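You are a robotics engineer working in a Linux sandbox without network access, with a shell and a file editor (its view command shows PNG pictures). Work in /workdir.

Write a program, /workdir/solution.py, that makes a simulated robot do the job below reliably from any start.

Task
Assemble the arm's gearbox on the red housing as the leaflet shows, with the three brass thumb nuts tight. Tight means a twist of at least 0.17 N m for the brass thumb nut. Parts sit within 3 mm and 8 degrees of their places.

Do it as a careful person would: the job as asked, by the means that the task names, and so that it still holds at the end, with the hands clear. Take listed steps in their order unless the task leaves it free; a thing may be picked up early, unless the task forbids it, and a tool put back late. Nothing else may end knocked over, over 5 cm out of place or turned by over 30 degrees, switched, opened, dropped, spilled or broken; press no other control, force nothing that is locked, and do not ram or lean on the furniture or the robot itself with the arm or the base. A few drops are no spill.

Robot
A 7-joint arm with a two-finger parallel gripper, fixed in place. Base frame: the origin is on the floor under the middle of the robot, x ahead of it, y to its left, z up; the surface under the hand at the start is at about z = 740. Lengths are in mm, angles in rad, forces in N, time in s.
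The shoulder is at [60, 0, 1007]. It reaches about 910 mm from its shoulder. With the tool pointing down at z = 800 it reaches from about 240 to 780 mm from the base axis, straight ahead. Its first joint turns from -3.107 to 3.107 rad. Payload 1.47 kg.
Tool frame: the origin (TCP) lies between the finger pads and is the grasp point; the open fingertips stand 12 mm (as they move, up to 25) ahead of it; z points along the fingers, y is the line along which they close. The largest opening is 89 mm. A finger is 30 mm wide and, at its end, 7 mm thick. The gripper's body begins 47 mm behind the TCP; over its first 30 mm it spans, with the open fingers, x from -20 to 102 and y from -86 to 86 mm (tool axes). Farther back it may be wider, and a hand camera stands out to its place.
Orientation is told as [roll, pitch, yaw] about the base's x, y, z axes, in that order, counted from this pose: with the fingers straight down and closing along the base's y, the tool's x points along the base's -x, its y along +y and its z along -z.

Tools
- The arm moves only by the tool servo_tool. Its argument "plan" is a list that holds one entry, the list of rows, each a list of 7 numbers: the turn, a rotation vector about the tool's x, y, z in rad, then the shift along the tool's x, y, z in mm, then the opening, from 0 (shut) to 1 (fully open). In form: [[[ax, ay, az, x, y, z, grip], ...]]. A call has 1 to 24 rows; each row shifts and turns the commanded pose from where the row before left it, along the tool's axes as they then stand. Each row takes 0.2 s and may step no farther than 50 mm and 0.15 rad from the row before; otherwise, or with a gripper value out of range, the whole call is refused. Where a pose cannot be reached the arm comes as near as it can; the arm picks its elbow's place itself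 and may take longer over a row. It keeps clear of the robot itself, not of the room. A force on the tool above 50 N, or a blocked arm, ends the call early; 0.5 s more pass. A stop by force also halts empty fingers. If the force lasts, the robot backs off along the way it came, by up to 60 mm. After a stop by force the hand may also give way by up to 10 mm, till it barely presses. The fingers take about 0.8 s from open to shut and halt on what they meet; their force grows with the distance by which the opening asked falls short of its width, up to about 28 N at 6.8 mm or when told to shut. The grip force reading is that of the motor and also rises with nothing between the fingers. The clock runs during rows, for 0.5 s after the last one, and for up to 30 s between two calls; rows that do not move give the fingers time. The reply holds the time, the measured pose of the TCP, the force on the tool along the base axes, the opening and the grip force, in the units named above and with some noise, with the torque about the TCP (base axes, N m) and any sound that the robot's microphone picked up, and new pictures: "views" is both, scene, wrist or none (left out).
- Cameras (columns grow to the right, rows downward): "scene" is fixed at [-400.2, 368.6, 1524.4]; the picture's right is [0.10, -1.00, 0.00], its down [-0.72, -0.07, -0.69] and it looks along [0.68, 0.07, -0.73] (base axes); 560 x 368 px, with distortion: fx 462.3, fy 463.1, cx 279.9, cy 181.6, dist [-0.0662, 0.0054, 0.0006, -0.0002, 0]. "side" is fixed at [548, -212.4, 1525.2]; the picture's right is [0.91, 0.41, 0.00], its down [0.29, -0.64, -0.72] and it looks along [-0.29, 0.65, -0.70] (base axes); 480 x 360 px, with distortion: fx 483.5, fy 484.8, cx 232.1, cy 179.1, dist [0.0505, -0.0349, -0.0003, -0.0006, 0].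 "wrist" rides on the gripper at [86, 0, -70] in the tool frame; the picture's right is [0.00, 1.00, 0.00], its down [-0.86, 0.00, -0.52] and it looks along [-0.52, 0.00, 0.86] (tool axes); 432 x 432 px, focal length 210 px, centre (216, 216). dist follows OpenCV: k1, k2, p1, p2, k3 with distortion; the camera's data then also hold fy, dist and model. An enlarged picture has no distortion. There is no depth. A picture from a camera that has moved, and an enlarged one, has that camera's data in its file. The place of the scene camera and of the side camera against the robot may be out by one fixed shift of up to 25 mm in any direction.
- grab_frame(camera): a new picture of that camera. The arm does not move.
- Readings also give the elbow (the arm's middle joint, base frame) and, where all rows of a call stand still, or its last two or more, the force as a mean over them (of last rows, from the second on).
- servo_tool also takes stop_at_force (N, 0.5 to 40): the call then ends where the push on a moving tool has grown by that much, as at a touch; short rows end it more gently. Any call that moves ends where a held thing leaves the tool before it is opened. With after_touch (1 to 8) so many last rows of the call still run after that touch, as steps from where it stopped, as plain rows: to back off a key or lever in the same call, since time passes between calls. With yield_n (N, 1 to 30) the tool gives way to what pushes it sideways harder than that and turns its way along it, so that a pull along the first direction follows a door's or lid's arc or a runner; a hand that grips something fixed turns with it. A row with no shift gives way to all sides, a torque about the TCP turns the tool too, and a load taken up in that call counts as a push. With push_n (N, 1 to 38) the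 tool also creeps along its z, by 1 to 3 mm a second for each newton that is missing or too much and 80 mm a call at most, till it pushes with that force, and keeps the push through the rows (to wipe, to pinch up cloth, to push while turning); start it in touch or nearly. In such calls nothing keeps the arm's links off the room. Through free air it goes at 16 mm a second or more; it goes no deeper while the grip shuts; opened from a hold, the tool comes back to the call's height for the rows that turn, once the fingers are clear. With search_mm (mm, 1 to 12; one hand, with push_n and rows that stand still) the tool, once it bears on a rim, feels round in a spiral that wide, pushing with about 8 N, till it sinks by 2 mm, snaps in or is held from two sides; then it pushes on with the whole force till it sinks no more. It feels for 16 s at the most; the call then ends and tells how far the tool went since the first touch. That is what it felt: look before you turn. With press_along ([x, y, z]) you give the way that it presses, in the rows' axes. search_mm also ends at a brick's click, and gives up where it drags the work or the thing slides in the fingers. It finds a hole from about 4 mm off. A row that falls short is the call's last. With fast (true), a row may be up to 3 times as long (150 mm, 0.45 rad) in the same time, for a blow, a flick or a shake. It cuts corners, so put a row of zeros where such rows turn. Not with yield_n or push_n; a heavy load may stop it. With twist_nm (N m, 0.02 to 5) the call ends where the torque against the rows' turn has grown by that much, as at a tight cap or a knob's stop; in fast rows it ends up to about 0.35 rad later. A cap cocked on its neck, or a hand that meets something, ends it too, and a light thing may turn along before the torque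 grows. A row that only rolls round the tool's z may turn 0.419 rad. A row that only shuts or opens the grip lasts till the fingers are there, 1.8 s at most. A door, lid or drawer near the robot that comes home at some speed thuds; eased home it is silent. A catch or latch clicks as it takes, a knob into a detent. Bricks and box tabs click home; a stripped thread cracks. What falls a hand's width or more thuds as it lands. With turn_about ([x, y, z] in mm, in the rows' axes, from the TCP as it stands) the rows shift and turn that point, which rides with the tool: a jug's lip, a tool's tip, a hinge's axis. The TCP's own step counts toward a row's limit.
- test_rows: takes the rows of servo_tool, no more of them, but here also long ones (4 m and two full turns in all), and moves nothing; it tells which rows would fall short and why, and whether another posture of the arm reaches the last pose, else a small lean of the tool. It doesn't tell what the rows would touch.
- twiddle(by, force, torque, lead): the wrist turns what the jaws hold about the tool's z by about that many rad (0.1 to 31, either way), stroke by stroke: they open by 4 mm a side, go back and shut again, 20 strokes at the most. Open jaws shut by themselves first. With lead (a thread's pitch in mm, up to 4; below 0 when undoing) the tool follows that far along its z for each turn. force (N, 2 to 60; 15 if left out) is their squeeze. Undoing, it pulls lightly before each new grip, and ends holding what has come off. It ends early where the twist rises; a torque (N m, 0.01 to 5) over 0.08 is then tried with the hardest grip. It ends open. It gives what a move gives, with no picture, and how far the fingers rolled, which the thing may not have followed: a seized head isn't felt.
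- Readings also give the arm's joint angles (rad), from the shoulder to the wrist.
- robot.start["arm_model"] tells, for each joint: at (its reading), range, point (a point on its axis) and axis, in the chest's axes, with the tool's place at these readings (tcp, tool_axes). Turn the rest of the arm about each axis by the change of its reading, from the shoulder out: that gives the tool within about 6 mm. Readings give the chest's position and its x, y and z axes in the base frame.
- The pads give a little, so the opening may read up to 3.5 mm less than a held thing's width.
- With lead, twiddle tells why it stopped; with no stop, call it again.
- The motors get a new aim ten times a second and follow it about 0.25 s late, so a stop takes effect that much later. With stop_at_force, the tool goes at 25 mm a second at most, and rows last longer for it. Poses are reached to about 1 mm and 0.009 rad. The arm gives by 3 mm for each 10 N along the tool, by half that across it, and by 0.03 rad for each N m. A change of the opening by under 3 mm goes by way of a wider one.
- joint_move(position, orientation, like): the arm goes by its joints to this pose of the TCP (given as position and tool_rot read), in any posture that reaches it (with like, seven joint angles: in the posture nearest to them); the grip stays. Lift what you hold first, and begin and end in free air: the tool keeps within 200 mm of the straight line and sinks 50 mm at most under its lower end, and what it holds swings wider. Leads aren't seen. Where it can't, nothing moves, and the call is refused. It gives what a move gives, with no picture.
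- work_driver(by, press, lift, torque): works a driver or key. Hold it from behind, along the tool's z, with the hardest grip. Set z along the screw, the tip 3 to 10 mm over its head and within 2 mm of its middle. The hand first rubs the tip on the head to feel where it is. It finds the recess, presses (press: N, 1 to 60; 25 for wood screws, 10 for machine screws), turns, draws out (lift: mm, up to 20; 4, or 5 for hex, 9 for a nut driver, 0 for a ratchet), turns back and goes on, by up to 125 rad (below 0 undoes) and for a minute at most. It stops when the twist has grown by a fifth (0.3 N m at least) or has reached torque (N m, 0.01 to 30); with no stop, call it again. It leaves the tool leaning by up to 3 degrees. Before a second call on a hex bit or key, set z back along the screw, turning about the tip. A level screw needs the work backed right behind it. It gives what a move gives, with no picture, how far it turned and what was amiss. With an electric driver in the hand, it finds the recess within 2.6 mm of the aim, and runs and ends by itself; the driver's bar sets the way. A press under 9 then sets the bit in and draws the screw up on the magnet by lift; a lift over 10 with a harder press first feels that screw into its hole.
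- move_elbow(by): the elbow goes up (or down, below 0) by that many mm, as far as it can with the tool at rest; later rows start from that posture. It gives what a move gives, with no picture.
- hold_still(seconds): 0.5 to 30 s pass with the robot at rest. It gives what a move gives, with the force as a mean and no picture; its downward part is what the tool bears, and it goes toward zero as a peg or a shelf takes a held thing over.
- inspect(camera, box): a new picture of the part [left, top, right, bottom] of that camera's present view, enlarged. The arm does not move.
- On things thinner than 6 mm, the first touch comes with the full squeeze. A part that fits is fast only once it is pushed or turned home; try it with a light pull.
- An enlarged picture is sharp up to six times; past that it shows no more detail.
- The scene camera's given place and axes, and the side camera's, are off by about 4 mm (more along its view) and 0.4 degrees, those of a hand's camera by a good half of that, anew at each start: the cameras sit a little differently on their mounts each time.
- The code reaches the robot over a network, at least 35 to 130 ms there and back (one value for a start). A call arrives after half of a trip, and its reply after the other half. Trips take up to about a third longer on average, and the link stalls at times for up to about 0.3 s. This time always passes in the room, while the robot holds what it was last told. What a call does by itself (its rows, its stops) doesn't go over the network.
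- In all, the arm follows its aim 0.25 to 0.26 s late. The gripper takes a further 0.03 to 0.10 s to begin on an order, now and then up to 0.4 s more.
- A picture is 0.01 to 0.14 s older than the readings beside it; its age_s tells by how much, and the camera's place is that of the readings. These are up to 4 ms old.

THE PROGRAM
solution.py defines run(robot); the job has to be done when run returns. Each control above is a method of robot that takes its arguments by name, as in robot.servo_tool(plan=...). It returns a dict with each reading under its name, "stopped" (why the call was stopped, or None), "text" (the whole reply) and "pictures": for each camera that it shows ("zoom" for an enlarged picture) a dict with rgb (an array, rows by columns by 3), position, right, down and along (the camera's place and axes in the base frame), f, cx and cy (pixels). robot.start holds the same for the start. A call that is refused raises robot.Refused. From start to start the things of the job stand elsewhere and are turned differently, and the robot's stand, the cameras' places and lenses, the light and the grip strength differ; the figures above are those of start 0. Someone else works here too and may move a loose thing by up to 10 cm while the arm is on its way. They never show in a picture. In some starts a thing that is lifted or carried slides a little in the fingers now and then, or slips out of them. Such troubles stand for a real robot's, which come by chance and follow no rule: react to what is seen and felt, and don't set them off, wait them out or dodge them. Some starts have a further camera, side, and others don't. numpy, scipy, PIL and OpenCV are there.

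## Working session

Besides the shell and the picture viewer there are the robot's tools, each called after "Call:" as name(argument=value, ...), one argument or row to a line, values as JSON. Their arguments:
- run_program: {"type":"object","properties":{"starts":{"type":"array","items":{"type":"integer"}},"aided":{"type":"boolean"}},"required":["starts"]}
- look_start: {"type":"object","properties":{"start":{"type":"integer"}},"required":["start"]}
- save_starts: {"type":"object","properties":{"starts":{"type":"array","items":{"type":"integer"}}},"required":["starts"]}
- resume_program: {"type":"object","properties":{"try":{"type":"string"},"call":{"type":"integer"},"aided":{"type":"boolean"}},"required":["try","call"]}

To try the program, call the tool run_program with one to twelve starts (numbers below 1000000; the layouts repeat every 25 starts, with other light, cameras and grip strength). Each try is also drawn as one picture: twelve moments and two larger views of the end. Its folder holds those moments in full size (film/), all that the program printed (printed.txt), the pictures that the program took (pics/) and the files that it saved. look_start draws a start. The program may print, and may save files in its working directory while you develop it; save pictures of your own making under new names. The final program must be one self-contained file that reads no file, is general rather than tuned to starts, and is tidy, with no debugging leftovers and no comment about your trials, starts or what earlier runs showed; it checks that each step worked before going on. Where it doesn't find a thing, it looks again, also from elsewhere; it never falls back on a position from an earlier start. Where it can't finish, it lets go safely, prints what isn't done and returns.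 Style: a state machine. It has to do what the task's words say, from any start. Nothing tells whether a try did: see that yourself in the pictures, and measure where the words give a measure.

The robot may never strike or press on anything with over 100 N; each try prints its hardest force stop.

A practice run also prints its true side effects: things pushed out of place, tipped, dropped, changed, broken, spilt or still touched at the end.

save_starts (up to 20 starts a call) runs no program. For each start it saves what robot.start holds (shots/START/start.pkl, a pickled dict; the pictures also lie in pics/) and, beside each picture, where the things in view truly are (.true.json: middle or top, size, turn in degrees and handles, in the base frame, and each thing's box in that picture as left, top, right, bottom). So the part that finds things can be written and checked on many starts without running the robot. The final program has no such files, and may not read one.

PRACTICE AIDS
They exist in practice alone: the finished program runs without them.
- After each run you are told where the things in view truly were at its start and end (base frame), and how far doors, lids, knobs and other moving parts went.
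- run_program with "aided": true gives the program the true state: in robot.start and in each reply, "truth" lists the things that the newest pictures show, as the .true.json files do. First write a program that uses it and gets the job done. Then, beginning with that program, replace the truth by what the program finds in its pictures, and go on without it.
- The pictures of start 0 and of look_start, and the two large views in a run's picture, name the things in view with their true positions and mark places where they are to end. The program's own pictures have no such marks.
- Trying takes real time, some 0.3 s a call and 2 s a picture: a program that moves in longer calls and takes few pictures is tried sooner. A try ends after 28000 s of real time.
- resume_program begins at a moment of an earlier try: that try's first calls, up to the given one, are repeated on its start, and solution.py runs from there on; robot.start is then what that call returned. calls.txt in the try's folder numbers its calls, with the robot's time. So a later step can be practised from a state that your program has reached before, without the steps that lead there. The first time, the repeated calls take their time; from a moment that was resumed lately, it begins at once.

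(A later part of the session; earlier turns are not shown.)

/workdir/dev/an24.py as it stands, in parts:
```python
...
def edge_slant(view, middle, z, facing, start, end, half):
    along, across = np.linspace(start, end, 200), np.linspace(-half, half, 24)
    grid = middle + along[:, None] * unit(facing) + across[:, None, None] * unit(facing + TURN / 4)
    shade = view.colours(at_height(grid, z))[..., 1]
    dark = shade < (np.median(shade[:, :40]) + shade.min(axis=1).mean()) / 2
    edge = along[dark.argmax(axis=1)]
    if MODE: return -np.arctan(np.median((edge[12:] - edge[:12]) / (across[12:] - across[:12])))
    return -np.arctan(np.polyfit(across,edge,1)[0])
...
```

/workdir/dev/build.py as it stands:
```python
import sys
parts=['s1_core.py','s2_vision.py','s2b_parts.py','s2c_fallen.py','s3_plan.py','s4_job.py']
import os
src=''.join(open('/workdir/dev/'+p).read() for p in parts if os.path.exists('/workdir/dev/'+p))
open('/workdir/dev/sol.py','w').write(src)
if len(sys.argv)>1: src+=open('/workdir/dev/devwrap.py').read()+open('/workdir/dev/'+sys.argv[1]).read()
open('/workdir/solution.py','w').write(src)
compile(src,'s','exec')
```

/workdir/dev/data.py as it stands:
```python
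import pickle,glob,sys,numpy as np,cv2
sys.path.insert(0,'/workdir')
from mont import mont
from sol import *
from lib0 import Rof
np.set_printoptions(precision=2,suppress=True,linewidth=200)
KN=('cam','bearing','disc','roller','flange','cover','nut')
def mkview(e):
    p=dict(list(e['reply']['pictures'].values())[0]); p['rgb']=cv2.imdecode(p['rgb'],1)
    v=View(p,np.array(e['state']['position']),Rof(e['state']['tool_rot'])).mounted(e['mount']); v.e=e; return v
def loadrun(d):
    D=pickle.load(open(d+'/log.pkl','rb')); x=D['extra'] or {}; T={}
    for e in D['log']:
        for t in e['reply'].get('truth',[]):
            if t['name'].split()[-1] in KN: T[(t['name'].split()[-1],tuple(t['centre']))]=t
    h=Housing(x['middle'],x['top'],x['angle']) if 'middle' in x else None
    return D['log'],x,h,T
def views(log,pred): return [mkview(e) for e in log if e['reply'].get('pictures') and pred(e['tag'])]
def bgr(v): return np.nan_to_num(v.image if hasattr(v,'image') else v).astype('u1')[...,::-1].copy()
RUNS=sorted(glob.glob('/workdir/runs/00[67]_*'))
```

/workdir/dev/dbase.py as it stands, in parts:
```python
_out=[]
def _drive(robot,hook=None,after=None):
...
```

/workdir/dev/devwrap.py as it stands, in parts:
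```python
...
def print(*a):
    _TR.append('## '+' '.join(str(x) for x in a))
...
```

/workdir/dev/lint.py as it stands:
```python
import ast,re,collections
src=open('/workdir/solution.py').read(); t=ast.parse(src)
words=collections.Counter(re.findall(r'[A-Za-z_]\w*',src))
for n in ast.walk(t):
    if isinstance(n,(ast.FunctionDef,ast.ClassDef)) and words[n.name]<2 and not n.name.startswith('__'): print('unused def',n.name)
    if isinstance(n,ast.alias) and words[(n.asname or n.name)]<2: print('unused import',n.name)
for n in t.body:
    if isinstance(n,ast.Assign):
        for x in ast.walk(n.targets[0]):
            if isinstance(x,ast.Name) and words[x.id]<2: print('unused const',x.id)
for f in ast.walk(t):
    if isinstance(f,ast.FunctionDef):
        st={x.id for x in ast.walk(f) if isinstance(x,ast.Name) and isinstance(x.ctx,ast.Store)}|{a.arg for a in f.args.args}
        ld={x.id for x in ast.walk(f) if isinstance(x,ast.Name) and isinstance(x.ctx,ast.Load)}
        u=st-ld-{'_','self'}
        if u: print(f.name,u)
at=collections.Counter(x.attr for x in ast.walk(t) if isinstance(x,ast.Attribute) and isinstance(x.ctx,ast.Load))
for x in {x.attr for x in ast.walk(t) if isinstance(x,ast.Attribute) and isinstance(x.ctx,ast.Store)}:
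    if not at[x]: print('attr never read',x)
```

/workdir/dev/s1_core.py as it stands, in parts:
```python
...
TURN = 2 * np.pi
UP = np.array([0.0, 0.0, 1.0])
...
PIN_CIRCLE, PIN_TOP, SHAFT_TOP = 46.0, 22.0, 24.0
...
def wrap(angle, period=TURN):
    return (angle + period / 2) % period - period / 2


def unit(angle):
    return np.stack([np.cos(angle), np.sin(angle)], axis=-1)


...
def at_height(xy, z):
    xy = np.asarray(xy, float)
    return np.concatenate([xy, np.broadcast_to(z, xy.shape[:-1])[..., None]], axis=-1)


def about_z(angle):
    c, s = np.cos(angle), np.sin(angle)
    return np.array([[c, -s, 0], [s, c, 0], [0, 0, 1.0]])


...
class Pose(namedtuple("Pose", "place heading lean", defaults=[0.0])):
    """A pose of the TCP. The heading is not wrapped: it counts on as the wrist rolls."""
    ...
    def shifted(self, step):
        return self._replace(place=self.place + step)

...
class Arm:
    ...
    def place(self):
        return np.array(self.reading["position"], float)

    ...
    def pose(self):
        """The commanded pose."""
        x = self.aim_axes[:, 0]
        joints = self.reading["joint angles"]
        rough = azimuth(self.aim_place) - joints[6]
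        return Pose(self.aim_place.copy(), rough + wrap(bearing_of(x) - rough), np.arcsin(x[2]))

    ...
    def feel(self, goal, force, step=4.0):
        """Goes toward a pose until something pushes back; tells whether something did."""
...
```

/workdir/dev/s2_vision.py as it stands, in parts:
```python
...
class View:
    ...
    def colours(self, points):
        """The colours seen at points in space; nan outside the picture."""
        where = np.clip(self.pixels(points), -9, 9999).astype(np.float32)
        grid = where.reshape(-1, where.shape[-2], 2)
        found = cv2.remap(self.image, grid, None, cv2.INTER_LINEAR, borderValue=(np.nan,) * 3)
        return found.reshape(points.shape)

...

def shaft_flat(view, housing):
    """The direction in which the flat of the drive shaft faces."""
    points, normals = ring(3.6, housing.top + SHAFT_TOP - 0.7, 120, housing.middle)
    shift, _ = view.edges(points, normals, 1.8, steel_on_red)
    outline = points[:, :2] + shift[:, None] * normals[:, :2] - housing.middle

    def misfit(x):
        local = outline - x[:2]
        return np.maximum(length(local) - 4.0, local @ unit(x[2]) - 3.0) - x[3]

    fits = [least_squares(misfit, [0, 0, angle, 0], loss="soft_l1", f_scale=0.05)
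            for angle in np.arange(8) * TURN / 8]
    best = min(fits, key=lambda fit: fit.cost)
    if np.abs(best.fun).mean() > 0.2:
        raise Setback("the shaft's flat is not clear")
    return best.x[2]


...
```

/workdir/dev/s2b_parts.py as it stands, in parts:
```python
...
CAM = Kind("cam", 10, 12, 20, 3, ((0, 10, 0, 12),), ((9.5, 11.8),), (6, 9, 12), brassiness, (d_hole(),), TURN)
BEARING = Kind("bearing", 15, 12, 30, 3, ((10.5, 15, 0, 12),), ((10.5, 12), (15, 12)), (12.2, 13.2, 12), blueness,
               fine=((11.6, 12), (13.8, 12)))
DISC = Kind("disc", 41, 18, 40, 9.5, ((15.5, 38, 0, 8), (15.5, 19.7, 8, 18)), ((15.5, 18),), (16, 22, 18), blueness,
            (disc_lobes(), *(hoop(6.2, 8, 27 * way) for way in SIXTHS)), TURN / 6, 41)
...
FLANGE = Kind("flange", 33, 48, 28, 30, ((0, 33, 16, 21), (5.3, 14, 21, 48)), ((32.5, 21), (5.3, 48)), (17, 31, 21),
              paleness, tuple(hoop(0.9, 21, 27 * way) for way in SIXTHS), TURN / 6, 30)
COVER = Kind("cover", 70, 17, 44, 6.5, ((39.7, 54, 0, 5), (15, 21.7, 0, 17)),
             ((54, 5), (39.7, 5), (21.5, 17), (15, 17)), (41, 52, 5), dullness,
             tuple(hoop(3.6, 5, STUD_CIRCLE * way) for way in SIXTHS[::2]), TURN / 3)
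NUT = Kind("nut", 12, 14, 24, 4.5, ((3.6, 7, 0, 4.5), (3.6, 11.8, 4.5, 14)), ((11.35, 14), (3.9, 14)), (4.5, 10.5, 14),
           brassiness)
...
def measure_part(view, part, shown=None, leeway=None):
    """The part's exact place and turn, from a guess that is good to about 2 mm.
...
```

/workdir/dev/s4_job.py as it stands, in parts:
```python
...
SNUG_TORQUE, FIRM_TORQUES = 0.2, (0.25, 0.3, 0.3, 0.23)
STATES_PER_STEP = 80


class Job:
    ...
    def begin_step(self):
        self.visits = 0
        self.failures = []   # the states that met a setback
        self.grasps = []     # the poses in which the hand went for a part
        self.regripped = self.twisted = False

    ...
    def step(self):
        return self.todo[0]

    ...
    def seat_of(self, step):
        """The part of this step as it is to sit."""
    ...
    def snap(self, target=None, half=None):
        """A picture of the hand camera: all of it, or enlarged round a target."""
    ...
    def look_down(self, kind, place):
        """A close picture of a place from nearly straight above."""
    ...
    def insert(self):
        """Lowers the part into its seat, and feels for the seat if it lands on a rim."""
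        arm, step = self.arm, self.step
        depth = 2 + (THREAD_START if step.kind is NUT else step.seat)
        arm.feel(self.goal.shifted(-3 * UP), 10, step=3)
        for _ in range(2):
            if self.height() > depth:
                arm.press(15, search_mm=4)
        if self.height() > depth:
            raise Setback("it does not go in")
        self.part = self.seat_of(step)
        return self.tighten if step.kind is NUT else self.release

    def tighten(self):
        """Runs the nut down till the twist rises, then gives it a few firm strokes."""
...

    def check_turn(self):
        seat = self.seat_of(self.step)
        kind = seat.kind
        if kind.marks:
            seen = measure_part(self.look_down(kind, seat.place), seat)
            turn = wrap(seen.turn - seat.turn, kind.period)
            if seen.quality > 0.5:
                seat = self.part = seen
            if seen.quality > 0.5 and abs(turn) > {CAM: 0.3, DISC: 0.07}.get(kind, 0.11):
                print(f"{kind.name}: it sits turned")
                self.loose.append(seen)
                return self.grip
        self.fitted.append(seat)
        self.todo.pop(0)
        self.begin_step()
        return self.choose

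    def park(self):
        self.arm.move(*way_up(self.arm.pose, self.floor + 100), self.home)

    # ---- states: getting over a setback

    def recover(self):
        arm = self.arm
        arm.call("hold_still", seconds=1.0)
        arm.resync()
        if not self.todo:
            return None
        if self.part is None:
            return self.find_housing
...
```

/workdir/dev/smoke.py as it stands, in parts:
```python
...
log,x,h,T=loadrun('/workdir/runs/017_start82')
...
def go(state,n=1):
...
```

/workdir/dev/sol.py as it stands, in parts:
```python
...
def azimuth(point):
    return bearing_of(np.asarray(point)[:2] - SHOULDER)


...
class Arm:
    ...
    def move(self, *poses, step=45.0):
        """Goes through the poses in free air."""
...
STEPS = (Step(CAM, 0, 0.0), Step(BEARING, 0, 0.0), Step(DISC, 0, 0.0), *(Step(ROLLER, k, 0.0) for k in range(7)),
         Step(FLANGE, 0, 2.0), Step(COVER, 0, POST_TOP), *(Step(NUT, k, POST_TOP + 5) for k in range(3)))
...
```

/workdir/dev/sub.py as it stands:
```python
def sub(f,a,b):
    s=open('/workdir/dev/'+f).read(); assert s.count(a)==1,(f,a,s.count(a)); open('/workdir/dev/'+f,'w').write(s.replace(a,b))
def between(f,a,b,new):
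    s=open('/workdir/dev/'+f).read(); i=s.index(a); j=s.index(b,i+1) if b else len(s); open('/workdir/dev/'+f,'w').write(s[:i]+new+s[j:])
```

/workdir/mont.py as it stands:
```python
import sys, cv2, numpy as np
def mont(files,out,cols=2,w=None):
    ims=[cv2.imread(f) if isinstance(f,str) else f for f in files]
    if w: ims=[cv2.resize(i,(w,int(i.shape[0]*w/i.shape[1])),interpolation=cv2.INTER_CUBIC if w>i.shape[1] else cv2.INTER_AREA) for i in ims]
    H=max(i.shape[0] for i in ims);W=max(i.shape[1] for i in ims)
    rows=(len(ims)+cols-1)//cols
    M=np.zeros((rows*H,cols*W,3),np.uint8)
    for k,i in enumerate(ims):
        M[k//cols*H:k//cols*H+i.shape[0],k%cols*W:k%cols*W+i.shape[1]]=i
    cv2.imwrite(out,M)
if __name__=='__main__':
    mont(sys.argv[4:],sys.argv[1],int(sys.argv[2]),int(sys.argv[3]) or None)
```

```bash
cd /workdir/dev; mkdir -p bak023; cp s1_core.py s2_vision.py s2b_parts.py s2c_fallen.py s3_plan.py s4_job.py bak023/
cat > edit25.py <<'E'
from sub import *
sub('s2_vision.py','''def shaft_flat(view, housing):''','''def edge_slant(view, middle, facing, start, end):
    """How far a short straight edge is turned from facing this way; 0 where none is seen.
    It is sought from a bright face at `start` toward `end`, both counted from the middle."""
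    along, across = np.linspace(start, end, 200), np.linspace(-2.1, 2.1, 24)
    grid = along[:, None] * unit(facing) + across[:, None, None] * unit(facing + TURN / 4)
    shade = np.nan_to_num(view.colours(middle + at_height(grid, 0.0))[..., 1])
    edge = along[(shade < (np.median(shade[:, :40]) + shade.min(axis=1).mean()) / 2).argmax(axis=1)]
    line = np.polyfit(across, edge, 1)
    return -np.arctan(line[0]) if np.std(edge - np.polyval(line, across)) < 0.15 else 0.0


def shaft_flat(view, housing):''')
sub('s2_vision.py','''    return best.x[2]
''','''    return best.x[2] + edge_slant(view, at_height(housing.middle, housing.top + SHAFT_TOP), best.x[2], 0.5, 4.5)
''')
sub('s4_job.py','''        return self.tighten if step.kind is NUT else self.release

''','''        return {DISC: self.square_cam, NUT: self.tighten}.get(step.kind, self.release)

    def square_cam(self):
        """The cam has play. Drawn lightly against the shaft by way of the disc, while that slides
        up and down, its flat comes to lie square on the shaft's."""
        arm = self.arm
        seated, toward_shaft = arm.pose, at_height(-unit(self.flat), 0.0)
        for draw, rise in ((0, 1.5), (4.5, 1.5), (4.5, 4.5), (4.5, 1.5), (4.5, 4.5), (4.5, 1.5), (0, 1.5), (0, 0)):
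            arm.feel(seated.shifted(draw * toward_shaft + rise * UP), 15, step=2)
        return self.release

''')
between('s4_job.py','    def check_turn(self):','    def park(self):','''    def check_turn(self):
        self.part = seat = self.seat_of(self.step)
        kind = seat.kind
        if kind.marks:
            seen = measure_part(self.look_down(kind, seat.place), seat)
            if seen.quality > 0.5:
                self.part = seen
        if abs(wrap(self.part.turn - seat.turn, kind.period or TURN)) > {CAM: 0.3, DISC: 0.07}.get(kind, 0.11):
            return self.refit
        return self.check_cam if kind is DISC else self.end_step

    def check_cam(self):
        """Looks through the disc's bore at how the cam's hole lies on the shaft."""
        hole = at_height(self.housing.middle, self.housing.top + CAM.height)
        turn = edge_slant(self.snap(hole, 10), hole, self.flat, 6.5, 2.5)
        return self.refit if abs(turn) > CAM_LEEWAY and len(self.grasps) < 6 else self.end_step

    def refit(self):
        print(f"{self.part.kind.name}: a turn is off, so it is fitted anew")
        self.loose.append(self.part)
        return self.grip

    def end_step(self):
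        self.fitted.append(self.part)
        self.todo.pop(0)
        self.begin_step()
        return self.choose

''')
sub('s4_job.py','''STATES_PER_STEP = 80
''','''CAM_LEEWAY = 0.1
STATES_PER_STEP = 90
''')
E
python3 edit25.py; python3 build.py; python3 lint.py; OMP_NUM_THREADS=1 python3 smoke.py 2>&1 | tail -15
cat > d8x.py <<'E'
def run(robot):
    key=int(abs(robot.start['position'][0])*10)%4; done={}
    def hook(job,rec,state):
        arm=job.arm
        def yaw(tag):
            nom=round(np.degrees(job.housing.angle)/45)*45
            rec.tag='x '+tag; r=rec.grab_frame(camera='wrist')
            t=[t for t in r['truth'] if t['name']=='brass cam']
            _out.append(tag+(f" {np.degrees(wrap(np.radians(t[0]['yaw']-nom))):.0f}" if t else ' ?'))
        if state==job.release and job.step.kind is CAM:
            arm.feel(arm.pose.shifted(1.5*UP),10,step=2)
            s=1 if key%2 else -1
            p=arm.pose; hole=at_height(job.housing.middle,p.place[2])
            arm.feel(Pose(hole+about_z(s*0.22)@(p.place-hole),p.heading+s*0.22),15,step=2)
        if state==job.check_height and job.step.kind in(CAM,BEARING,DISC): yaw(job.step.kind.name)
        if state==job.square_cam:
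            yaw('pre')
            if key>=2 and 'skip' not in done: done['skip']=1; _out.append('SKIP'); return job.release
        if state==job.refit: _out.append('REFIT')
        if state==job.choose and job.todo and job.step.kind is COVER: yaw('end'); job.todo=[]
        if state==job.choose and job.todo and job.step.kind is FLANGE: job.look_down(CAM,job.fitted[0].place); yaw('rollers')
    _drive(robot,hook)
E
cat dbase.py d8x.py > d8.py; python3 build.py d8.py
```

```text
survey choose locate grip carry check_hold insert release check_height check_turn end_step choose locate grip -> carry
begin_search search examine search examine -> search
search weigh_doubts take_up grip set_down begin_search -> search
recover put_down begin_search -> search
take_up take_hold_of_nut tighten release check_height! recover -> begin_search
park -> None
make_room GiveUp the hand cannot get at the nut
measure_leaflet -> survey
Leaflet(foot=array([463.26, 691.02, 739.5 ]), facing=np.float64(0.659140577199278), quality=0.540007472038269) (array([463.26, 691.02, 739.5 ]), np.float64(0.659140577199278), 210.0)
5.503716912538904 5.493762706749136
```

```bash
cd /workdir/dev; cat smoke.py
```

```text
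# runs every state on a kinematic mock robot with logged pictures, to catch exceptions
from data import *
import sol, traceback, builtins
sol.print=lambda *a: None
log,x,h,T=loadrun('/workdir/runs/017_start82')
class Mock:
    class Refused(Exception): pass
    def __init__(s): s.start=dict(log[0]['state']); s.p=np.array(s.start['position'],float); s.R=Rof(s.start['tool_rot']); s.w=89; s.obj=16; s.head=wrap(bearing_of(s.R[:,0])-azimuth(s.p))
    def reply(s,stopped=None):
        s.head+=wrap(bearing_of(s.R[:,0])-azimuth(s.p)-s.head)
        return dict(position=list(s.p),tool_rot=list(Rotation.from_matrix(s.R@np.diag([-1.,1,-1])).as_euler('xyz')),grip_width=s.w,wrist_force=[0,0,0],stopped=stopped,text='',**{'joint angles':[0,0,0,0,0,1,-s.head]})
    def servo_tool(s,plan,**o):
        assert 1<=len(plan[0])<=24
        for r in plan[0]:
            assert length(np.array(r[:3]))<=.15 and length(np.array(r[3:6]))<=50 and 0<=r[6]<=1,r
            s.p=s.p+s.R@r[3:6]; s.R=s.R@Rotation.from_rotvec(r[:3]).as_matrix(); s.w=max(89*r[6],s.obj if r[6]==0 else 0); s.reply()
        return s.reply()
    def hold_still(s,**o): return s.reply()
    def twiddle(s,**o): return s.reply('torque asked for')
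m=Mock(); j=Job(m); j.housing=h; j.leaflet=Leaflet(*x['leaflet']); j.outward=x['outward']; j.flat=x['flat']; j.mount=x['mount']
P=[e for e in log if e['reply'].get('pictures')]
def snap(target=None,half=None):
    name=cur.__name__; E=[e for e in P if e['tag'].startswith(name) and (not j.part or j.part.kind.name in e['tag'])] or P
    return mkview(min(E,key=lambda e:length(np.array(e['state']['position'])-m.p)))
j.snap=snap
def go(state,n=1):
    global cur
    for _ in range(n):
        cur=state
        if j.part: m.obj=j.part.kind.waist
        try: state=j.advance(state)
        except GiveUp as e: print(cur.__name__,'GiveUp',e); return
        print(cur.__name__+('!' if state==j.recover else ''),end=' ')
        if state is None: break
    print('->',state and state.__name__); return state
go(j.survey,14)
j.arm.set_opening(40); j.part=[p for p in j.loose if p.kind is ROLLER][0]; go(j.begin_search,5)
j.doubts=[Part(ROLLER,j.part.place+[0,0,8],0,1.0,(1.,0,0))]; j.loose=[p for p in j.loose if p is not j.part and p.kind is not ROLLER]; j.lookouts=[]; go(j.search,6)
m.obj=16; j.arm.shut(); j.failures=[j.set_down]*2; go(j.recover,3)
j.fitted=[Part(CAM,at_height(h.middle,h.top))]*3; j.todo=list(STEPS[-1:]); j.part=j.seat_of(j.step); go(j.take_up,6)
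j.arm.shut(); j.let_go(); go(j.park); go(j.make_room)
j.part=None; j.todo=list(STEPS); j.begin_step(); go(j.measure_leaflet); print(j.leaflet, x['leaflet'])
print(shaft_flat(views(log,lambda t:t.startswith('measure_housing'))[-1],h),x['flat'])
```

```bash
cd /workdir/dev; cat >> smoke.py <<'E'
for lee in (0.1,0.0):
    sol.CAM_LEEWAY=lee
    j.todo=list(STEPS[2:]); j.begin_step(); j.fitted=[j.seat_of(STEPS[0])]; j.fitted.append(j.seat_of(STEPS[1])); j.part=j.seat_of(j.step); j.loose=[]
    j.arm.move(Pose(j.part.place+[0,0,34.5],azimuth(j.part.place))); go(j.square_cam,2); go(j.check_turn,6)
E
python3 build.py; OMP_NUM_THREADS=1 python3 smoke.py 2>&1 | tail -4; python3 build.py d8.py
```

```text
square_cam release -> check_height
check_turn check_cam end_step choose begin_search search -> examine
square_cam release -> check_height
check_turn check_cam refit grip set_down choose -> locate
```

Call:
run_program(
  starts=[16,17,18,39,104,80,61,23],
  aided=true,
)

```text
start 16: the program ran to its end; ended at 732 s after 395 calls; force stops 0; side effects: none; picture: runs/026_start16/film.png
truly, at the start (base frame, mm): brass cam middle [301.0, 236.0, 746.0], turned 43.0 degrees; ball bearing middle [62.0, 495.0, 746.0], turned 113.0 degrees; lobed disc middle [418.0, 144.0, 749.0], turned 8.0 degrees; roller middle [475.0, 392.0, 750.0], turned 108.0 degrees; roller middle [301.0, 510.0, 750.0], turned -25.0 degrees; roller middle [215.0, 621.0, 750.0], turned 23.0 degrees; roller middle [181.0, 538.0, 750.0], turned 113.0 degrees; roller middle [226.0, 460.0, 750.0], turned 131.0 degrees; roller middle [323.0, 307.0, 750.0], turned 82.0 degrees; roller middle [149.0, 617.0, 750.0], turned -38.0 degrees; output flange middle [503.0, 49.0, 764.0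], turned 138.0 degrees; spoked cover middle [639.0, 193.0, 748.0], turned -128.0 degrees; brass thumb nut middle [453.0, 449.0, 747.0], turned 41.0 degrees; brass thumb nut middle [238.0, 550.0, 747.0], turned -122.0 degrees; brass thumb nut middle [152.0, 451.0, 747.0], turned -166.0 degrees; leaflet middle [526.0, 618.0, 873.0], turned -46.0 degrees
truly, at the end (base frame, mm): brass cam middle [375.0, 371.0, 804.0], turned -53.0 degrees; ball bearing middle [375.0, 371.0, 804.0], turned 76.0 degrees; lobed disc middle [375.0, 372.0, 807.0], turned -163.0 degrees; roller middle [406.0, 341.0, 808.0], turned -163.0 degrees; roller middle [398.0, 413.0, 808.0], turned -72.0 degrees; roller middle [335.0, 349.0, 808.0], turned 3.0 degrees; roller middle [330.0, 389.0, 808.0], turned 34.0 degrees; roller middle [358.0, 417.0, 808.0], turned 132.0 degrees; roller middle [419.0, 379.0, 808.0], turned 61.0 degrees; roller middle [368.0, 328.0, 808.0], turned -130.0 degrees; output flange middle [374.0, 373.0, 824.0], turned 138.0 degrees; spoked cover middle [639.0, 193.0, 748.0], turned -128.0 degrees; brass thumb nut middle [453.0, 449.0, 747.0], turned 41.0 degrees; brass thumb nut middle [238.0, 550.0, 747.0], turned -122.0 degrees; brass thumb nut middle [152.0, 451.0, 747.0], turned -166.0 degrees; leaflet middle [526.0, 618.0, 873.0], turned -46.0 degrees
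truly, parts that move: teal mailer left inner wall turns from 90 (shut) to 0 (open) degrees: -0 at the start, -0 to -0 on the way, -0 at the end
cam -14 bearing -13 pre -13 disc -11 REFIT pre -11 disc -10 REFIT pre -10 disc -8 REFIT |carry disc: it slipped out of the f disc:t0.0,z9,d130 pre -9 disc -8 rollers -8 end -8

start 17: the program ran to its end; ended at 565 s after 318 calls; force stops 0; side effects: none; picture: runs/026_start17/film.png
truly, at the start (base frame, mm): brass cam middle [401.0, -650.0, 746.0], turned -117.0 degrees; ball bearing middle [372.0, -402.0, 746.0], turned -87.0 degrees; lobed disc middle [13.0, -401.0, 749.0], turned -144.0 degrees; roller middle [310.0, -536.0, 750.0], turned -56.0 degrees; roller middle [342.0, -696.0, 750.0], turned 57.0 degrees; roller middle [166.0, -686.0, 750.0], turned -105.0 degrees; roller middle [114.0, -704.0, 750.0], turned 161.0 degrees; roller middle [197.0, -633.0, 750.0], turned -158.0 degrees; roller middle [213.0, -678.0, 750.0], turned 39.0 degrees; roller middle [350.0, -446.0, 750.0], turned 125.0 degrees; output flange middle [-109.0, -376.0, 764.0], turned 36.0 degrees; spoked cover middle [-52.0, -582.0, 748.0], turned -41.0 degrees; brass thumb nut middle [69.0, -583.0, 747.0], turned 127.0 degrees; brass thumb nut middle [102.0, -359.0, 747.0], turned 94.0 degrees; brass thumb nut middle [184.0, -416.0, 747.0], turned 45.0 degrees
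truly, at the end (base frame, mm): brass cam middle [147.0, -528.0, 804.0], turned 179.0 degrees; ball bearing middle [147.0, -528.0, 804.0], turned -90.0 degrees; lobed disc middle [147.0, -527.0, 807.0], turned -58.0 degrees; roller middle [191.0, -548.0, 808.0], turned -65.0 degrees; roller middle [121.0, -492.0, 808.0], turned 107.0 degrees; roller middle [121.0, -564.0, 808.0], turned -165.0 degrees; roller middle [160.0, -483.0, 808.0], turned 40.0 degrees; roller middle [104.0, -528.0, 808.0], turned -92.0 degrees; roller middle [160.0, -573.0, 808.0], turned -46.0 degrees; roller middle [191.0, -508.0, 808.0], turned -135.0 degrees; output flange middle [150.0, -528.0, 824.0], turned 62.0 degrees; spoked cover middle [-52.0, -582.0, 748.0], turned -41.0 degrees; brass thumb nut middle [69.0, -583.0, 747.0], turned 127.0 degrees; brass thumb nut middle [102.0, -359.0, 747.0], turned 94.0 degrees; brass thumb nut middle [184.0, -416.0, 747.0], turned 45.0 degrees
truly, parts that move: teal mailer left inner wall turns from 90 (shut) to 0 (open) degrees: -0 at the start, -0 to -0 on the way, -0 at the end
|insert cam: it does not go in |locate cam: moved was cam:t0.0,z6,d132 cam -13 bearing -11 pre -9 disc -1 rollers -1 end -1

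start 18: the program ran to its end; ended at 576 s after 312 calls; force stops 0; side effects: none; picture: runs/026_start18/film.png
truly, at the start (base frame, mm): brass cam middle [528.0, 139.0, 746.0], turned -77.0 degrees; ball bearing middle [445.0, 465.0, 746.0], turned 82.0 degrees; lobed disc middle [387.0, 90.0, 749.0], turned 14.0 degrees; roller middle [415.0, 401.0, 750.0], turned -116.0 degrees; roller middle [390.0, 437.0, 750.0], turned 107.0 degrees; roller middle [676.0, 285.0, 750.0], turned 67.0 degrees; roller middle [478.0, 322.0, 750.0], turned 8.0 degrees; roller middle [387.0, 267.0, 750.0], turned -47.0 degrees; roller middle [444.0, 511.0, 750.0], turned 170.0 degrees; roller middle [394.0, 497.0, 750.0], turned 3.0 degrees; output flange middle [645.0, 115.0, 764.0], turned -74.0 degrees; spoked cover middle [640.0, -60.0, 748.0], turned -129.0 degrees; brass thumb nut middle [580.0, 428.0, 747.0], turned 177.0 degrees; brass thumb nut middle [541.0, 358.0, 747.0], turned 146.0 degrees; brass thumb nut middle [609.0, 315.0, 747.0], turned -21.0 degrees
truly, at the end (base frame, mm): brass cam middle [528.0, 248.0, 804.0], turned -91.0 degrees; ball bearing middle [528.0, 248.0, 804.0], turned 55.0 degrees; lobed disc middle [528.0, 248.0, 807.0], turned 91.0 degrees; roller middle [548.0, 292.0, 808.0], turned -174.0 degrees; roller middle [508.0, 291.0, 808.0], turned 6.0 degrees; roller middle [564.0, 222.0, 808.0], turned 76.0 degrees; roller middle [572.0, 261.0, 808.0], turned 95.0 degrees; roller middle [528.0, 204.0, 808.0], turned -18.0 degrees; roller middle [492.0, 222.0, 808.0], turned -168.0 degrees; roller middle [483.0, 261.0, 808.0], turned -38.0 degrees; output flange middle [528.0, 251.0, 824.0], turned -88.0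 degrees; spoked cover middle [640.0, -60.0, 748.0], turned -129.0 degrees; brass thumb nut middle [580.0, 428.0, 747.0], turned 177.0 degrees; brass thumb nut middle [541.0, 358.0, 747.0], turned 146.0 degrees; brass thumb nut middle [609.0, 315.0, 747.0], turned -21.0 degrees
truly, parts that move: teal mailer left inner wall turns from 90 (shut) to 0 (open) degrees: -0 at the start, -0 to -0 on the way, -0 at the end
cam -14 bearing -9 pre -9 SKIP disc -9 REFIT pre -6 disc -1 |locate roller: moved wa roller:t0.0,z10,d100 rollers -1 end -1

start 39: the program ran to its end; ended at 610 s after 347 calls; force stops 0; side effects: none; picture: runs/026_start39/film.png
truly, at the start (base frame, mm): brass cam middle [479.0, 238.0, 746.0], turned 4.0 degrees; ball bearing middle [249.0, 384.0, 746.0], turned 39.0 degrees; lobed disc middle [437.0, 144.0, 749.0], turned -125.0 degrees; roller middle [418.0, 252.0, 750.0], turned -177.0 degrees; roller middle [308.0, 426.0, 750.0], turned 114.0 degrees; roller middle [521.0, 215.0, 750.0], turned 20.0 degrees; roller middle [450.0, 430.0, 750.0], turned -6.0 degrees; roller middle [383.0, 274.0, 750.0], turned 35.0 degrees; roller middle [466.0, 598.0, 750.0], turned -95.0 degrees; roller middle [382.0, 460.0, 750.0], turned -76.0 degrees; output flange middle [570.0, 60.0, 764.0], turned 111.0 degrees; spoked cover middle [591.0, 274.0, 748.0], turned -48.0 degrees; brass thumb nut middle [536.0, 484.0, 747.0], turned -95.0 degrees; brass thumb nut middle [386.0, 603.0, 747.0], turned 4.0 degrees; brass thumb nut middle [196.0, 434.0, 747.0], turned -63.0 degrees
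truly, at the end (base frame, mm): brass cam middle [482.0, 336.0, 804.0], turned -39.0 degrees; ball bearing middle [482.0, 337.0, 804.0], turned 14.0 degrees; lobed disc middle [482.0, 337.0, 807.0], turned -167.0 degrees; roller middle [436.0, 353.0, 808.0], turned 139.0 degrees; roller middle [441.0, 313.0, 808.0], turned 94.0 degrees; roller middle [512.0, 305.0, 808.0], turned -109.0 degrees; roller middle [525.0, 343.0, 808.0], turned -89.0 degrees; roller middle [464.0, 381.0, 808.0], turned -62.0 degrees; roller middle [474.0, 292.0, 808.0], turned -15.0 degrees; roller middle [504.0, 377.0, 808.0], turned -113.0 degrees; output flange middle [480.0, 338.0, 824.0], turned 133.0 degrees; spoked cover middle [591.0, 274.0, 748.0], turned -48.0 degrees; brass thumb nut middle [536.0, 484.0, 747.0], turned -95.0 degrees; brass thumb nut middle [386.0, 603.0, 747.0], turned 4.0 degrees; brass thumb nut middle [196.0, 434.0, 747.0], turned -63.0 degrees
truly, parts that move: teal mailer left inner wall turns from 90 (shut) to 0 (open) degrees: -0 at the start, -0 to -0 on the way, -0 at the end
cam 6 REFIT cam 10 REFIT cam 14 REFIT cam 10 bearing 8 pre 8 disc 6 rollers 6 end 6

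start 104: the program ran to its end; ended at 407 s after 249 calls; force stops 0; side effects: none; picture: runs/026_start104/film.png
truly, at the start (base frame, mm): brass cam middle [145.0, 445.0, 746.0], turned -61.0 degrees; ball bearing middle [318.0, 389.0, 746.0], turned 8.0 degrees; lobed disc middle [194.0, 297.0, 749.0], turned 100.0 degrees; roller middle [348.0, 330.0, 750.0], turned 19.0 degrees; roller middle [111.0, 569.0, 750.0], turned -145.0 degrees; roller middle [102.0, 484.0, 750.0], turned 145.0 degrees; roller middle [283.0, 615.0, 750.0], turned -93.0 degrees; roller middle [175.0, 476.0, 750.0], turned -142.0 degrees; roller middle [229.0, 757.0, 750.0], turned -173.0 degrees; roller middle [90.0, 436.0, 750.0], turned -152.0 degrees; output flange middle [468.0, 269.0, 764.0], turned 140.0 degrees; spoked cover middle [434.0, 453.0, 748.0], turned -94.0 degrees; brass thumb nut middle [91.0, 655.0, 747.0], turned 37.0 degrees; brass thumb nut middle [226.0, 556.0, 747.0], turned 137.0 degrees; brass thumb nut middle [319.0, 553.0, 747.0], turned -65.0 degrees; leaflet middle [466.0, 739.0, 873.0], turned -39.0 degrees
truly, at the end (base frame, mm): brass cam middle [269.0, 478.0, 804.0], turned -45.0 degrees; ball bearing middle [269.0, 478.0, 804.0], turned 113.0 degrees; lobed disc middle [269.0, 478.0, 807.0], turned 135.0 degrees; roller middle [300.0, 447.0, 808.0], turned 89.0 degrees; roller middle [252.0, 523.0, 808.0], turned -147.0 degrees; roller middle [224.0, 494.0, 808.0], turned 57.0 degrees; roller middle [313.0, 484.0, 808.0], turned -132.0 degrees; roller middle [291.0, 518.0, 808.0], turned -132.0 degrees; roller middle [262.0, 434.0, 808.0], turned -126.0 degrees; roller middle [228.0, 455.0, 808.0], turned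 177.0 degrees; output flange middle [267.0, 479.0, 824.0], turned 135.0 degrees; spoked cover middle [434.0, 453.0, 748.0], turned -94.0 degrees; brass thumb nut middle [91.0, 655.0, 747.0], turned 37.0 degrees; brass thumb nut middle [226.0, 556.0, 747.0], turned 137.0 degrees; brass thumb nut middle [319.0, 553.0, 747.0], turned -65.0 degrees; leaflet middle [466.0, 739.0, 873.0], turned -39.0 degrees
truly, parts that move: teal mailer left inner wall turns from 90 (shut) to 0 (open) degrees: -0 at the start, -0 to -0 on the way, -0 at the end
cam 10 bearing 7 pre 4 disc 0 rollers 0 end 0

start 80: the program ran to its end; ended at 714 s after 389 calls; force stops 0; side effects: none; picture: runs/026_start80/film.png
truly, at the start (base frame, mm): brass cam middle [528.0, 618.0, 746.0], turned -120.0 degrees; ball bearing middle [352.0, 764.0, 746.0], turned 115.0 degrees; lobed disc middle [358.0, 389.0, 749.0], turned -81.0 degrees; roller middle [596.0, 411.0, 750.0], turned 39.0 degrees; roller middle [275.0, 557.0, 750.0], turned -78.0 degrees; roller middle [266.0, 673.0, 750.0], turned -33.0 degrees; roller middle [560.0, 463.0, 750.0], turned -174.0 degrees; roller middle [388.0, 637.0, 750.0], turned 121.0 degrees; roller middle [288.0, 437.0, 750.0], turned -151.0 degrees; roller middle [365.0, 558.0, 750.0], turned -44.0 degrees; output flange middle [561.0, 264.0, 764.0], turned 48.0 degrees; spoked cover middle [675.0, 345.0, 748.0], turned -47.0 degrees; brass thumb nut middle [186.0, 574.0, 747.0], turned 131.0 degrees; brass thumb nut middle [235.0, 753.0, 747.0], turned 93.0 degrees; brass thumb nut middle [434.0, 748.0, 747.0], turned -57.0 degrees; folded club t-shirt middle [-17.0, 779.0, 771.0], turned -44.0 degrees
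truly, at the end (base frame, mm): brass cam middle [446.0, 513.0, 804.0], turned -40.0 degrees; ball bearing middle [446.0, 514.0, 804.0], turned 82.0 degrees; lobed disc middle [446.0, 514.0, 807.0], turned -168.0 degrees; roller middle [405.0, 490.0, 808.0], turned 67.0 degrees; roller middle [429.0, 558.0, 808.0], turned -64.0 degrees; roller middle [439.0, 469.0, 808.0], turned -120.0 degrees; roller middle [476.0, 482.0, 808.0], turned -77.0 degrees; roller middle [469.0, 554.0, 808.0], turned 74.0 degrees; roller middle [401.0, 530.0, 808.0], turned 144.0 degrees; roller middle [489.0, 520.0, 808.0], turned -159.0 degrees; output flange middle [445.0, 515.0, 824.0], turned 12.0 degrees; spoked cover middle [675.0, 345.0, 748.0], turned -47.0 degrees; brass thumb nut middle [186.0, 574.0, 747.0], turned 131.0 degrees; brass thumb nut middle [235.0, 753.0, 747.0], turned 93.0 degrees; brass thumb nut middle [434.0, 748.0, 747.0], turned -57.0 degrees; folded club t-shirt middle [-17.0, 779.0, 771.0], turned -44.0 degrees
truly, parts that move: teal mailer left inner wall turns from 90 (shut) to 0 (open) degrees: -0 at the start, -0 to -0 on the way, -0 at the end
|grip cam: the fingers did not clos cam:t0.0,z6,d202 cam 13 bearing 11 |carry disc: it slipped out of the f disc:t0.0,z9,d144 pre 9 SKIP disc 9 REFIT pre 9 disc 5 rollers 5 |carry flange: it slipped out of the flange:t0.0,z24,d108 end 5

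start 61: the program ran to its end; ended at 403 s after 239 calls; force stops 0; side effects: none; picture: runs/026_start61/film.png
truly, at the start (base frame, mm): brass cam middle [496.0, 190.0, 746.0], turned 97.0 degrees; ball bearing middle [542.0, 107.0, 746.0], turned -87.0 degrees; lobed disc middle [309.0, -79.0, 749.0], turned -77.0 degrees; roller middle [464.0, 135.0, 750.0], turned 100.0 degrees; roller middle [321.0, 147.0, 750.0], turned 30.0 degrees; roller middle [539.0, 151.0, 750.0], turned -69.0 degrees; roller middle [368.0, 128.0, 750.0], turned -44.0 degrees; roller middle [307.0, 235.0, 750.0], turned -146.0 degrees; roller middle [230.0, 255.0, 750.0], turned 13.0 degrees; roller middle [488.0, 272.0, 750.0], turned 78.0 degrees; output flange middle [289.0, -269.0, 764.0], turned -30.0 degrees; spoked cover middle [473.0, -126.0, 748.0], turned -110.0 degrees; brass thumb nut middle [450.0, 181.0, 747.0], turned -41.0 degrees; brass thumb nut middle [351.0, 18.0, 747.0], turned -46.0 degrees; brass thumb nut middle [574.0, 248.0, 747.0], turned -54.0 degrees
truly, at the end (base frame, mm): brass cam middle [428.0, 47.0, 804.0], turned -92.0 degrees; ball bearing middle [428.0, 48.0, 804.0], turned -143.0 degrees; lobed disc middle [429.0, 48.0, 807.0], turned -89.0 degrees; roller middle [428.0, 4.0, 808.0], turned 102.0 degrees; roller middle [448.0, 92.0, 808.0], turned 49.0 degrees; roller middle [473.0, 61.0, 808.0], turned -103.0 degrees; roller middle [464.0, 22.0, 808.0], turned 179.0 degrees; roller middle [408.0, 92.0, 808.0], turned 122.0 degrees; roller middle [392.0, 21.0, 808.0], turned -97.0 degrees; roller middle [383.0, 61.0, 808.0], turned 53.0 degrees; output flange middle [428.0, 51.0, 824.0], turned 32.0 degrees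; spoked cover middle [473.0, -126.0, 748.0], turned -110.0 degrees; brass thumb nut middle [450.0, 181.0, 747.0], turned -41.0 degrees; brass thumb nut middle [351.0, 18.0, 747.0], turned -46.0 degrees; brass thumb nut middle [574.0, 248.0, 747.0], turned -54.0 degrees
truly, parts that move: teal mailer left inner wall turns from 90 (shut) to 0 (open) degrees: -0 at the start, -0 to -0 on the way, -0 at the end
cam -11 bearing -8 pre -8 disc -2 rollers -2 end -2

start 23: the program ran to its end; ended at 603 s after 322 calls; force stops 0; side effects: none; picture: runs/026_start23/film.png
truly, at the start (base frame, mm): brass cam middle [282.0, 232.0, 746.0], turned -3.0 degrees; ball bearing middle [481.0, 388.0, 746.0], turned 108.0 degrees; lobed disc middle [523.0, -56.0, 749.0], turned 0.0 degrees; roller middle [448.0, 330.0, 750.0], turned -109.0 degrees; roller middle [611.0, 196.0, 750.0], turned 121.0 degrees; roller middle [703.0, 376.0, 750.0], turned -2.0 degrees; roller middle [554.0, 446.0, 750.0], turned 39.0 degrees; roller middle [319.0, 276.0, 750.0], turned -79.0 degrees; roller middle [492.0, 444.0, 750.0], turned 16.0 degrees; roller middle [436.0, 417.0, 750.0], turned -18.0 degrees; output flange middle [399.0, -88.0, 764.0], turned 105.0 degrees; spoked cover middle [353.0, 123.0, 748.0], turned 107.0 degrees; brass thumb nut middle [457.0, 497.0, 747.0], turned 71.0 degrees; brass thumb nut middle [403.0, 281.0, 747.0], turned 88.0 degrees; brass thumb nut middle [698.0, 478.0, 747.0], turned -67.0 degrees
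truly, at the end (base frame, mm): brass cam middle [478.0, 197.0, 804.0], turned -87.0 degrees; ball bearing middle [479.0, 198.0, 804.0], turned 100.0 degrees; lobed disc middle [479.0, 198.0, 807.0], turned -32.0 degrees; roller middle [514.0, 171.0, 808.0], turned -175.0 degrees; roller middle [478.0, 154.0, 808.0], turned 26.0 degrees; roller middle [442.0, 171.0, 808.0], turned 38.0 degrees; roller middle [433.0, 210.0, 808.0], turned 12.0 degrees; roller middle [523.0, 210.0, 808.0], turned -156.0 degrees; roller middle [458.0, 242.0, 808.0], turned -76.0 degrees; roller middle [498.0, 242.0, 808.0], turned -34.0 degrees; output flange middle [478.0, 200.0, 824.0], turned 148.0 degrees; spoked cover middle [353.0, 123.0, 748.0], turned 107.0 degrees; brass thumb nut middle [457.0, 497.0, 747.0], turned 71.0 degrees; brass thumb nut middle [403.0, 281.0, 747.0], turned 88.0 degrees; brass thumb nut middle [698.0, 478.0, 747.0], turned -67.0 degrees
truly, parts that move: teal mailer left inner wall turns from 90 (shut) to 0 (open) degrees: -0 at the start, -0 to -0 on the way, -0 at the end; teal mailer left front ear turns from 90 (shut) to 0 (open) degrees: -0 at the start, -0 to -0 on the way, -0 at the end; teal mailer left lid wing turns from 90 (shut) to 0 (open) degrees: 0 at the start, 0 to 0 on the way, 0 at the end
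cam 12 bearing 11 pre 11 SKIP disc 11 REFIT pre 11 disc 3 |locate roller: moved wa roller:t0.0,z10,d199 rollers 3 end 3
```

```bash
cd /workdir/dev; cat > an26.py <<'E'
from data import *
for n in sys.argv[2:]:
    d=f'/workdir/runs/{sys.argv[1]}_start{n}'
    log,x,h,T=loadrun(d); R=about_z(x['flat']); print(d); row=[]
    for e in log:
        s=e['state']
        if e['tag'].startswith('square_cam') and e['name']=='servo_tool' or e['tag'] in('x pre',):
            p=(np.array(s['position'])-at_height(h.middle,h.top))@R; f=np.array(s['wrist_force'])@R
            row.append(f"{p[0]:.1f},{p[1]:.1f},{p[2]:.1f}/{f[0]:.0f},{f[1]:.0f},{f[2]:.0f}"+('S' if e['reply'].get('stopped') else ''))
        if e['tag'] in('x pre','x disc'):
            t=[t for t in e['reply']['truth'] if t['name']=='brass cam']; row.append(f"[{np.degrees(wrap(np.radians(t[0]['yaw'])-x['flat'])):.0f}]")
            if e['tag']=='x disc': print('  ',' '.join(row)); row=[]
E
OMP_NUM_THREADS=1 python3 an26.py 026 16 39 80 17 18 61 23 104
```

```text
/workdir/runs/026_start16
   3.4,-0.3,32.9/-1,0,7 [-13] 3.3,-0.9,32.8/0,1,4 [-13] 1.3,-1.0,32.7/3,-0,4 [-12] 1.1,-1.4,32.7/4,2,0 [-13] 1.2,-1.2,32.7/4,-2,6 [-12] 1.3,-1.5,32.7/3,1,-1 [-13] 1.3,-1.3,32.7/4,-1,6 [-12] 1.7,-1.0,32.7/-1,1,6 [-11] 2.0,-0.2,32.7/-1,-3,8 [-11] [-11]
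   [-11]
   3.1,-0.6,33.5/-0,-1,1 [-11] 3.2,-0.9,34.6/-0,0,-0 [-11] 1.5,-0.9,35.2/4,0,1 [-10] 1.5,-1.0,37.6/4,2,-2 [-9] 1.1,-0.2,35.5/5,0,1 [-7] 1.0,-0.7,37.6/4,1,-2 [-7] 0.8,-0.1,35.6/4,-1,1 [-6] 3.0,-1.1,35.5/-1,0,-1 [-10] 3.7,-0.9,33.7/-0,-0,0 [-10] [-10]
   [-10]
   2.2,-0.5,34.2/-0,-2,4 [-10] 1.8,-0.7,34.2/0,-0,4 [-10] 1.4,-0.6,34.4/5,-0,3 [-9] 1.3,-0.8,34.6/6,1,-2 [-10] 1.3,-0.6,34.4/6,1,2 [-9] 1.3,-0.8,34.6/6,2,-1 [-10] 1.3,-0.6,34.4/6,-1,4 [-9] 1.9,-0.8,34.4/1,0,3 [-8] 1.9,-0.5,34.4/1,-0,5 [-8] [-8]
   [-8]
   3.0,-0.6,34.2/-0,1,0 [-9] 2.0,-1.2,35.0/-0,-0,0 [-9] 1.4,-1.0,35.4/5,1,-0 [-9] 1.3,-0.9,37.7/5,-0,-1 [-8] 1.2,-0.6,36.8/4,-1,1 [-7] 1.5,-1.0,38.3/5,1,-1 [-9] 1.2,-0.6,37.4/4,1,1 [-7] 2.6,-1.5,35.1/-1,-0,0 [-8] 2.8,-1.3,34.2/0,2,1 [-8] [-8]
   [-8]
/workdir/runs/026_start39
   2.9,1.6,34.1/-1,-1,6 [8] 3.0,1.7,34.1/-1,0,2 [9] 1.4,0.8,34.1/2,0,5 [8] 1.4,-0.0,34.2/3,-0,-0 [5] 1.3,0.4,34.0/2,-1,2 [6] 1.4,-0.2,34.1/2,1,0 [3] 1.3,0.4,34.0/4,-0,3 [5] 2.0,1.2,34.1/-1,0,4 [6] 2.0,1.3,34.1/0,0,5 [6] [6]
   [6]
/workdir/runs/026_start80
   3.0,0.9,32.5/0,-2,4 [9] 3.1,0.8,32.5/0,-0,-1 [9] 2.5,-0.6,90.7/-1,-1,0 [9] [9]
   [9]
   3.6,1.1,33.6/-1,-0,6 [9] 3.6,1.5,33.6/-1,-1,4 [9] 2.1,0.7,33.6/4,-2,2 [8] 1.9,0.8,33.7/4,1,1 [7] 1.9,1.0,33.6/5,-1,4 [7] 2.0,0.1,34.0/3,1,-1 [4] 1.9,0.8,33.6/5,-1,2 [6] 2.1,0.8,33.6/0,0,3 [5] 2.1,0.8,33.6/-0,-1,5 [5] [5]
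   [5]
/workdir/runs/026_start17
   3.0,0.8,33.6/-0,-2,6 [-9] 3.1,0.6,33.6/-1,0,2 [-8] 0.9,0.2,33.6/1,0,3 [-7] 0.8,0.2,33.8/3,0,1 [-6] 0.8,0.7,33.6/5,-2,6 [-3] 0.6,-0.1,33.8/3,0,-0 [-3] 0.6,0.2,33.7/5,-1,3 [-2] 2.5,0.4,33.5/-1,-0,1 [-1] 3.0,0.1,33.4/-0,2,4 [-1] [-1]
   [-1]
/workdir/runs/026_start18
   3.3,0.2,33.4/1,-1,4 [-9] 3.3,0.3,33.3/-1,-0,-1 [-9] 3.3,-0.6,91.3/-0,0,-1 [-9] [-9]
   [-9]
   4.0,0.7,33.1/2,-3,9 [-6] 3.8,0.8,33.1/1,-1,3 [-6] 2.6,0.7,33.2/5,-4,7 [-6] 2.4,0.7,33.2/5,-3,2 [-5] 2.3,0.4,33.2/4,-2,5 [-4] 2.2,0.4,33.2/3,-0,2 [-3] 2.2,0.5,33.2/5,-2,5 [-1] 2.2,0.4,33.2/-0,0,5 [-1] 2.3,0.4,33.2/0,-1,7 [-1] [-1]
   [-1]
/workdir/runs/026_start61
   3.3,-0.5,34.0/1,-2,9 [-8] 3.3,-1.2,34.0/-0,-3,8 [-8] 1.8,-0.6,34.1/6,-1,4 [-5] 1.7,-1.0,34.6/7,2,-3 [-6] 1.4,-0.7,34.2/6,0,2 [-4] 1.5,-1.1,34.9/6,1,-2 [-5] 1.5,-0.4,34.0/6,1,3 [-3] 2.5,-1.0,33.8/1,1,3 [-2] 2.7,-0.8,33.8/1,-1,5 [-2] [-2]
   [-2]
/workdir/runs/026_start23
   2.2,1.9,32.7/1,-3,7 [11] 2.2,1.8,32.6/1,0,0 [11] 2.3,1.4,89.2/-0,1,-1 [11] [11]
   [11]
   2.4,0.5,33.6/-0,-1,3 [11] 2.1,-0.6,33.7/0,0,2 [11] 0.7,0.5,33.6/5,-1,4 [12] 0.6,-0.0,33.9/3,1,-1 [8] 0.6,0.5,33.7/5,0,2 [9] 0.5,0.2,34.0/6,0,-1 [7] 0.5,0.5,33.7/5,1,2 [8] 1.5,-1.0,33.8/-2,-0,2 [4] 1.5,0.5,33.7/0,-2,5 [3] [3]
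   [3]
/workdir/runs/026_start104
   0.6,1.2,33.8/2,-1,4 [4] 0.7,0.5,33.8/1,0,1 [3] 0.3,1.0,33.8/7,-2,4 [4] 0.4,1.0,34.1/6,-1,-1 [2] 0.5,1.0,33.9/7,-2,3 [2] 0.3,0.8,34.1/5,1,-1 [1] 0.3,0.9,33.9/6,-2,4 [-0] 0.7,1.0,33.9/1,0,3 [-0] 0.7,1.1,33.9/2,-2,6 [-0] [-0]
   [-0]
```

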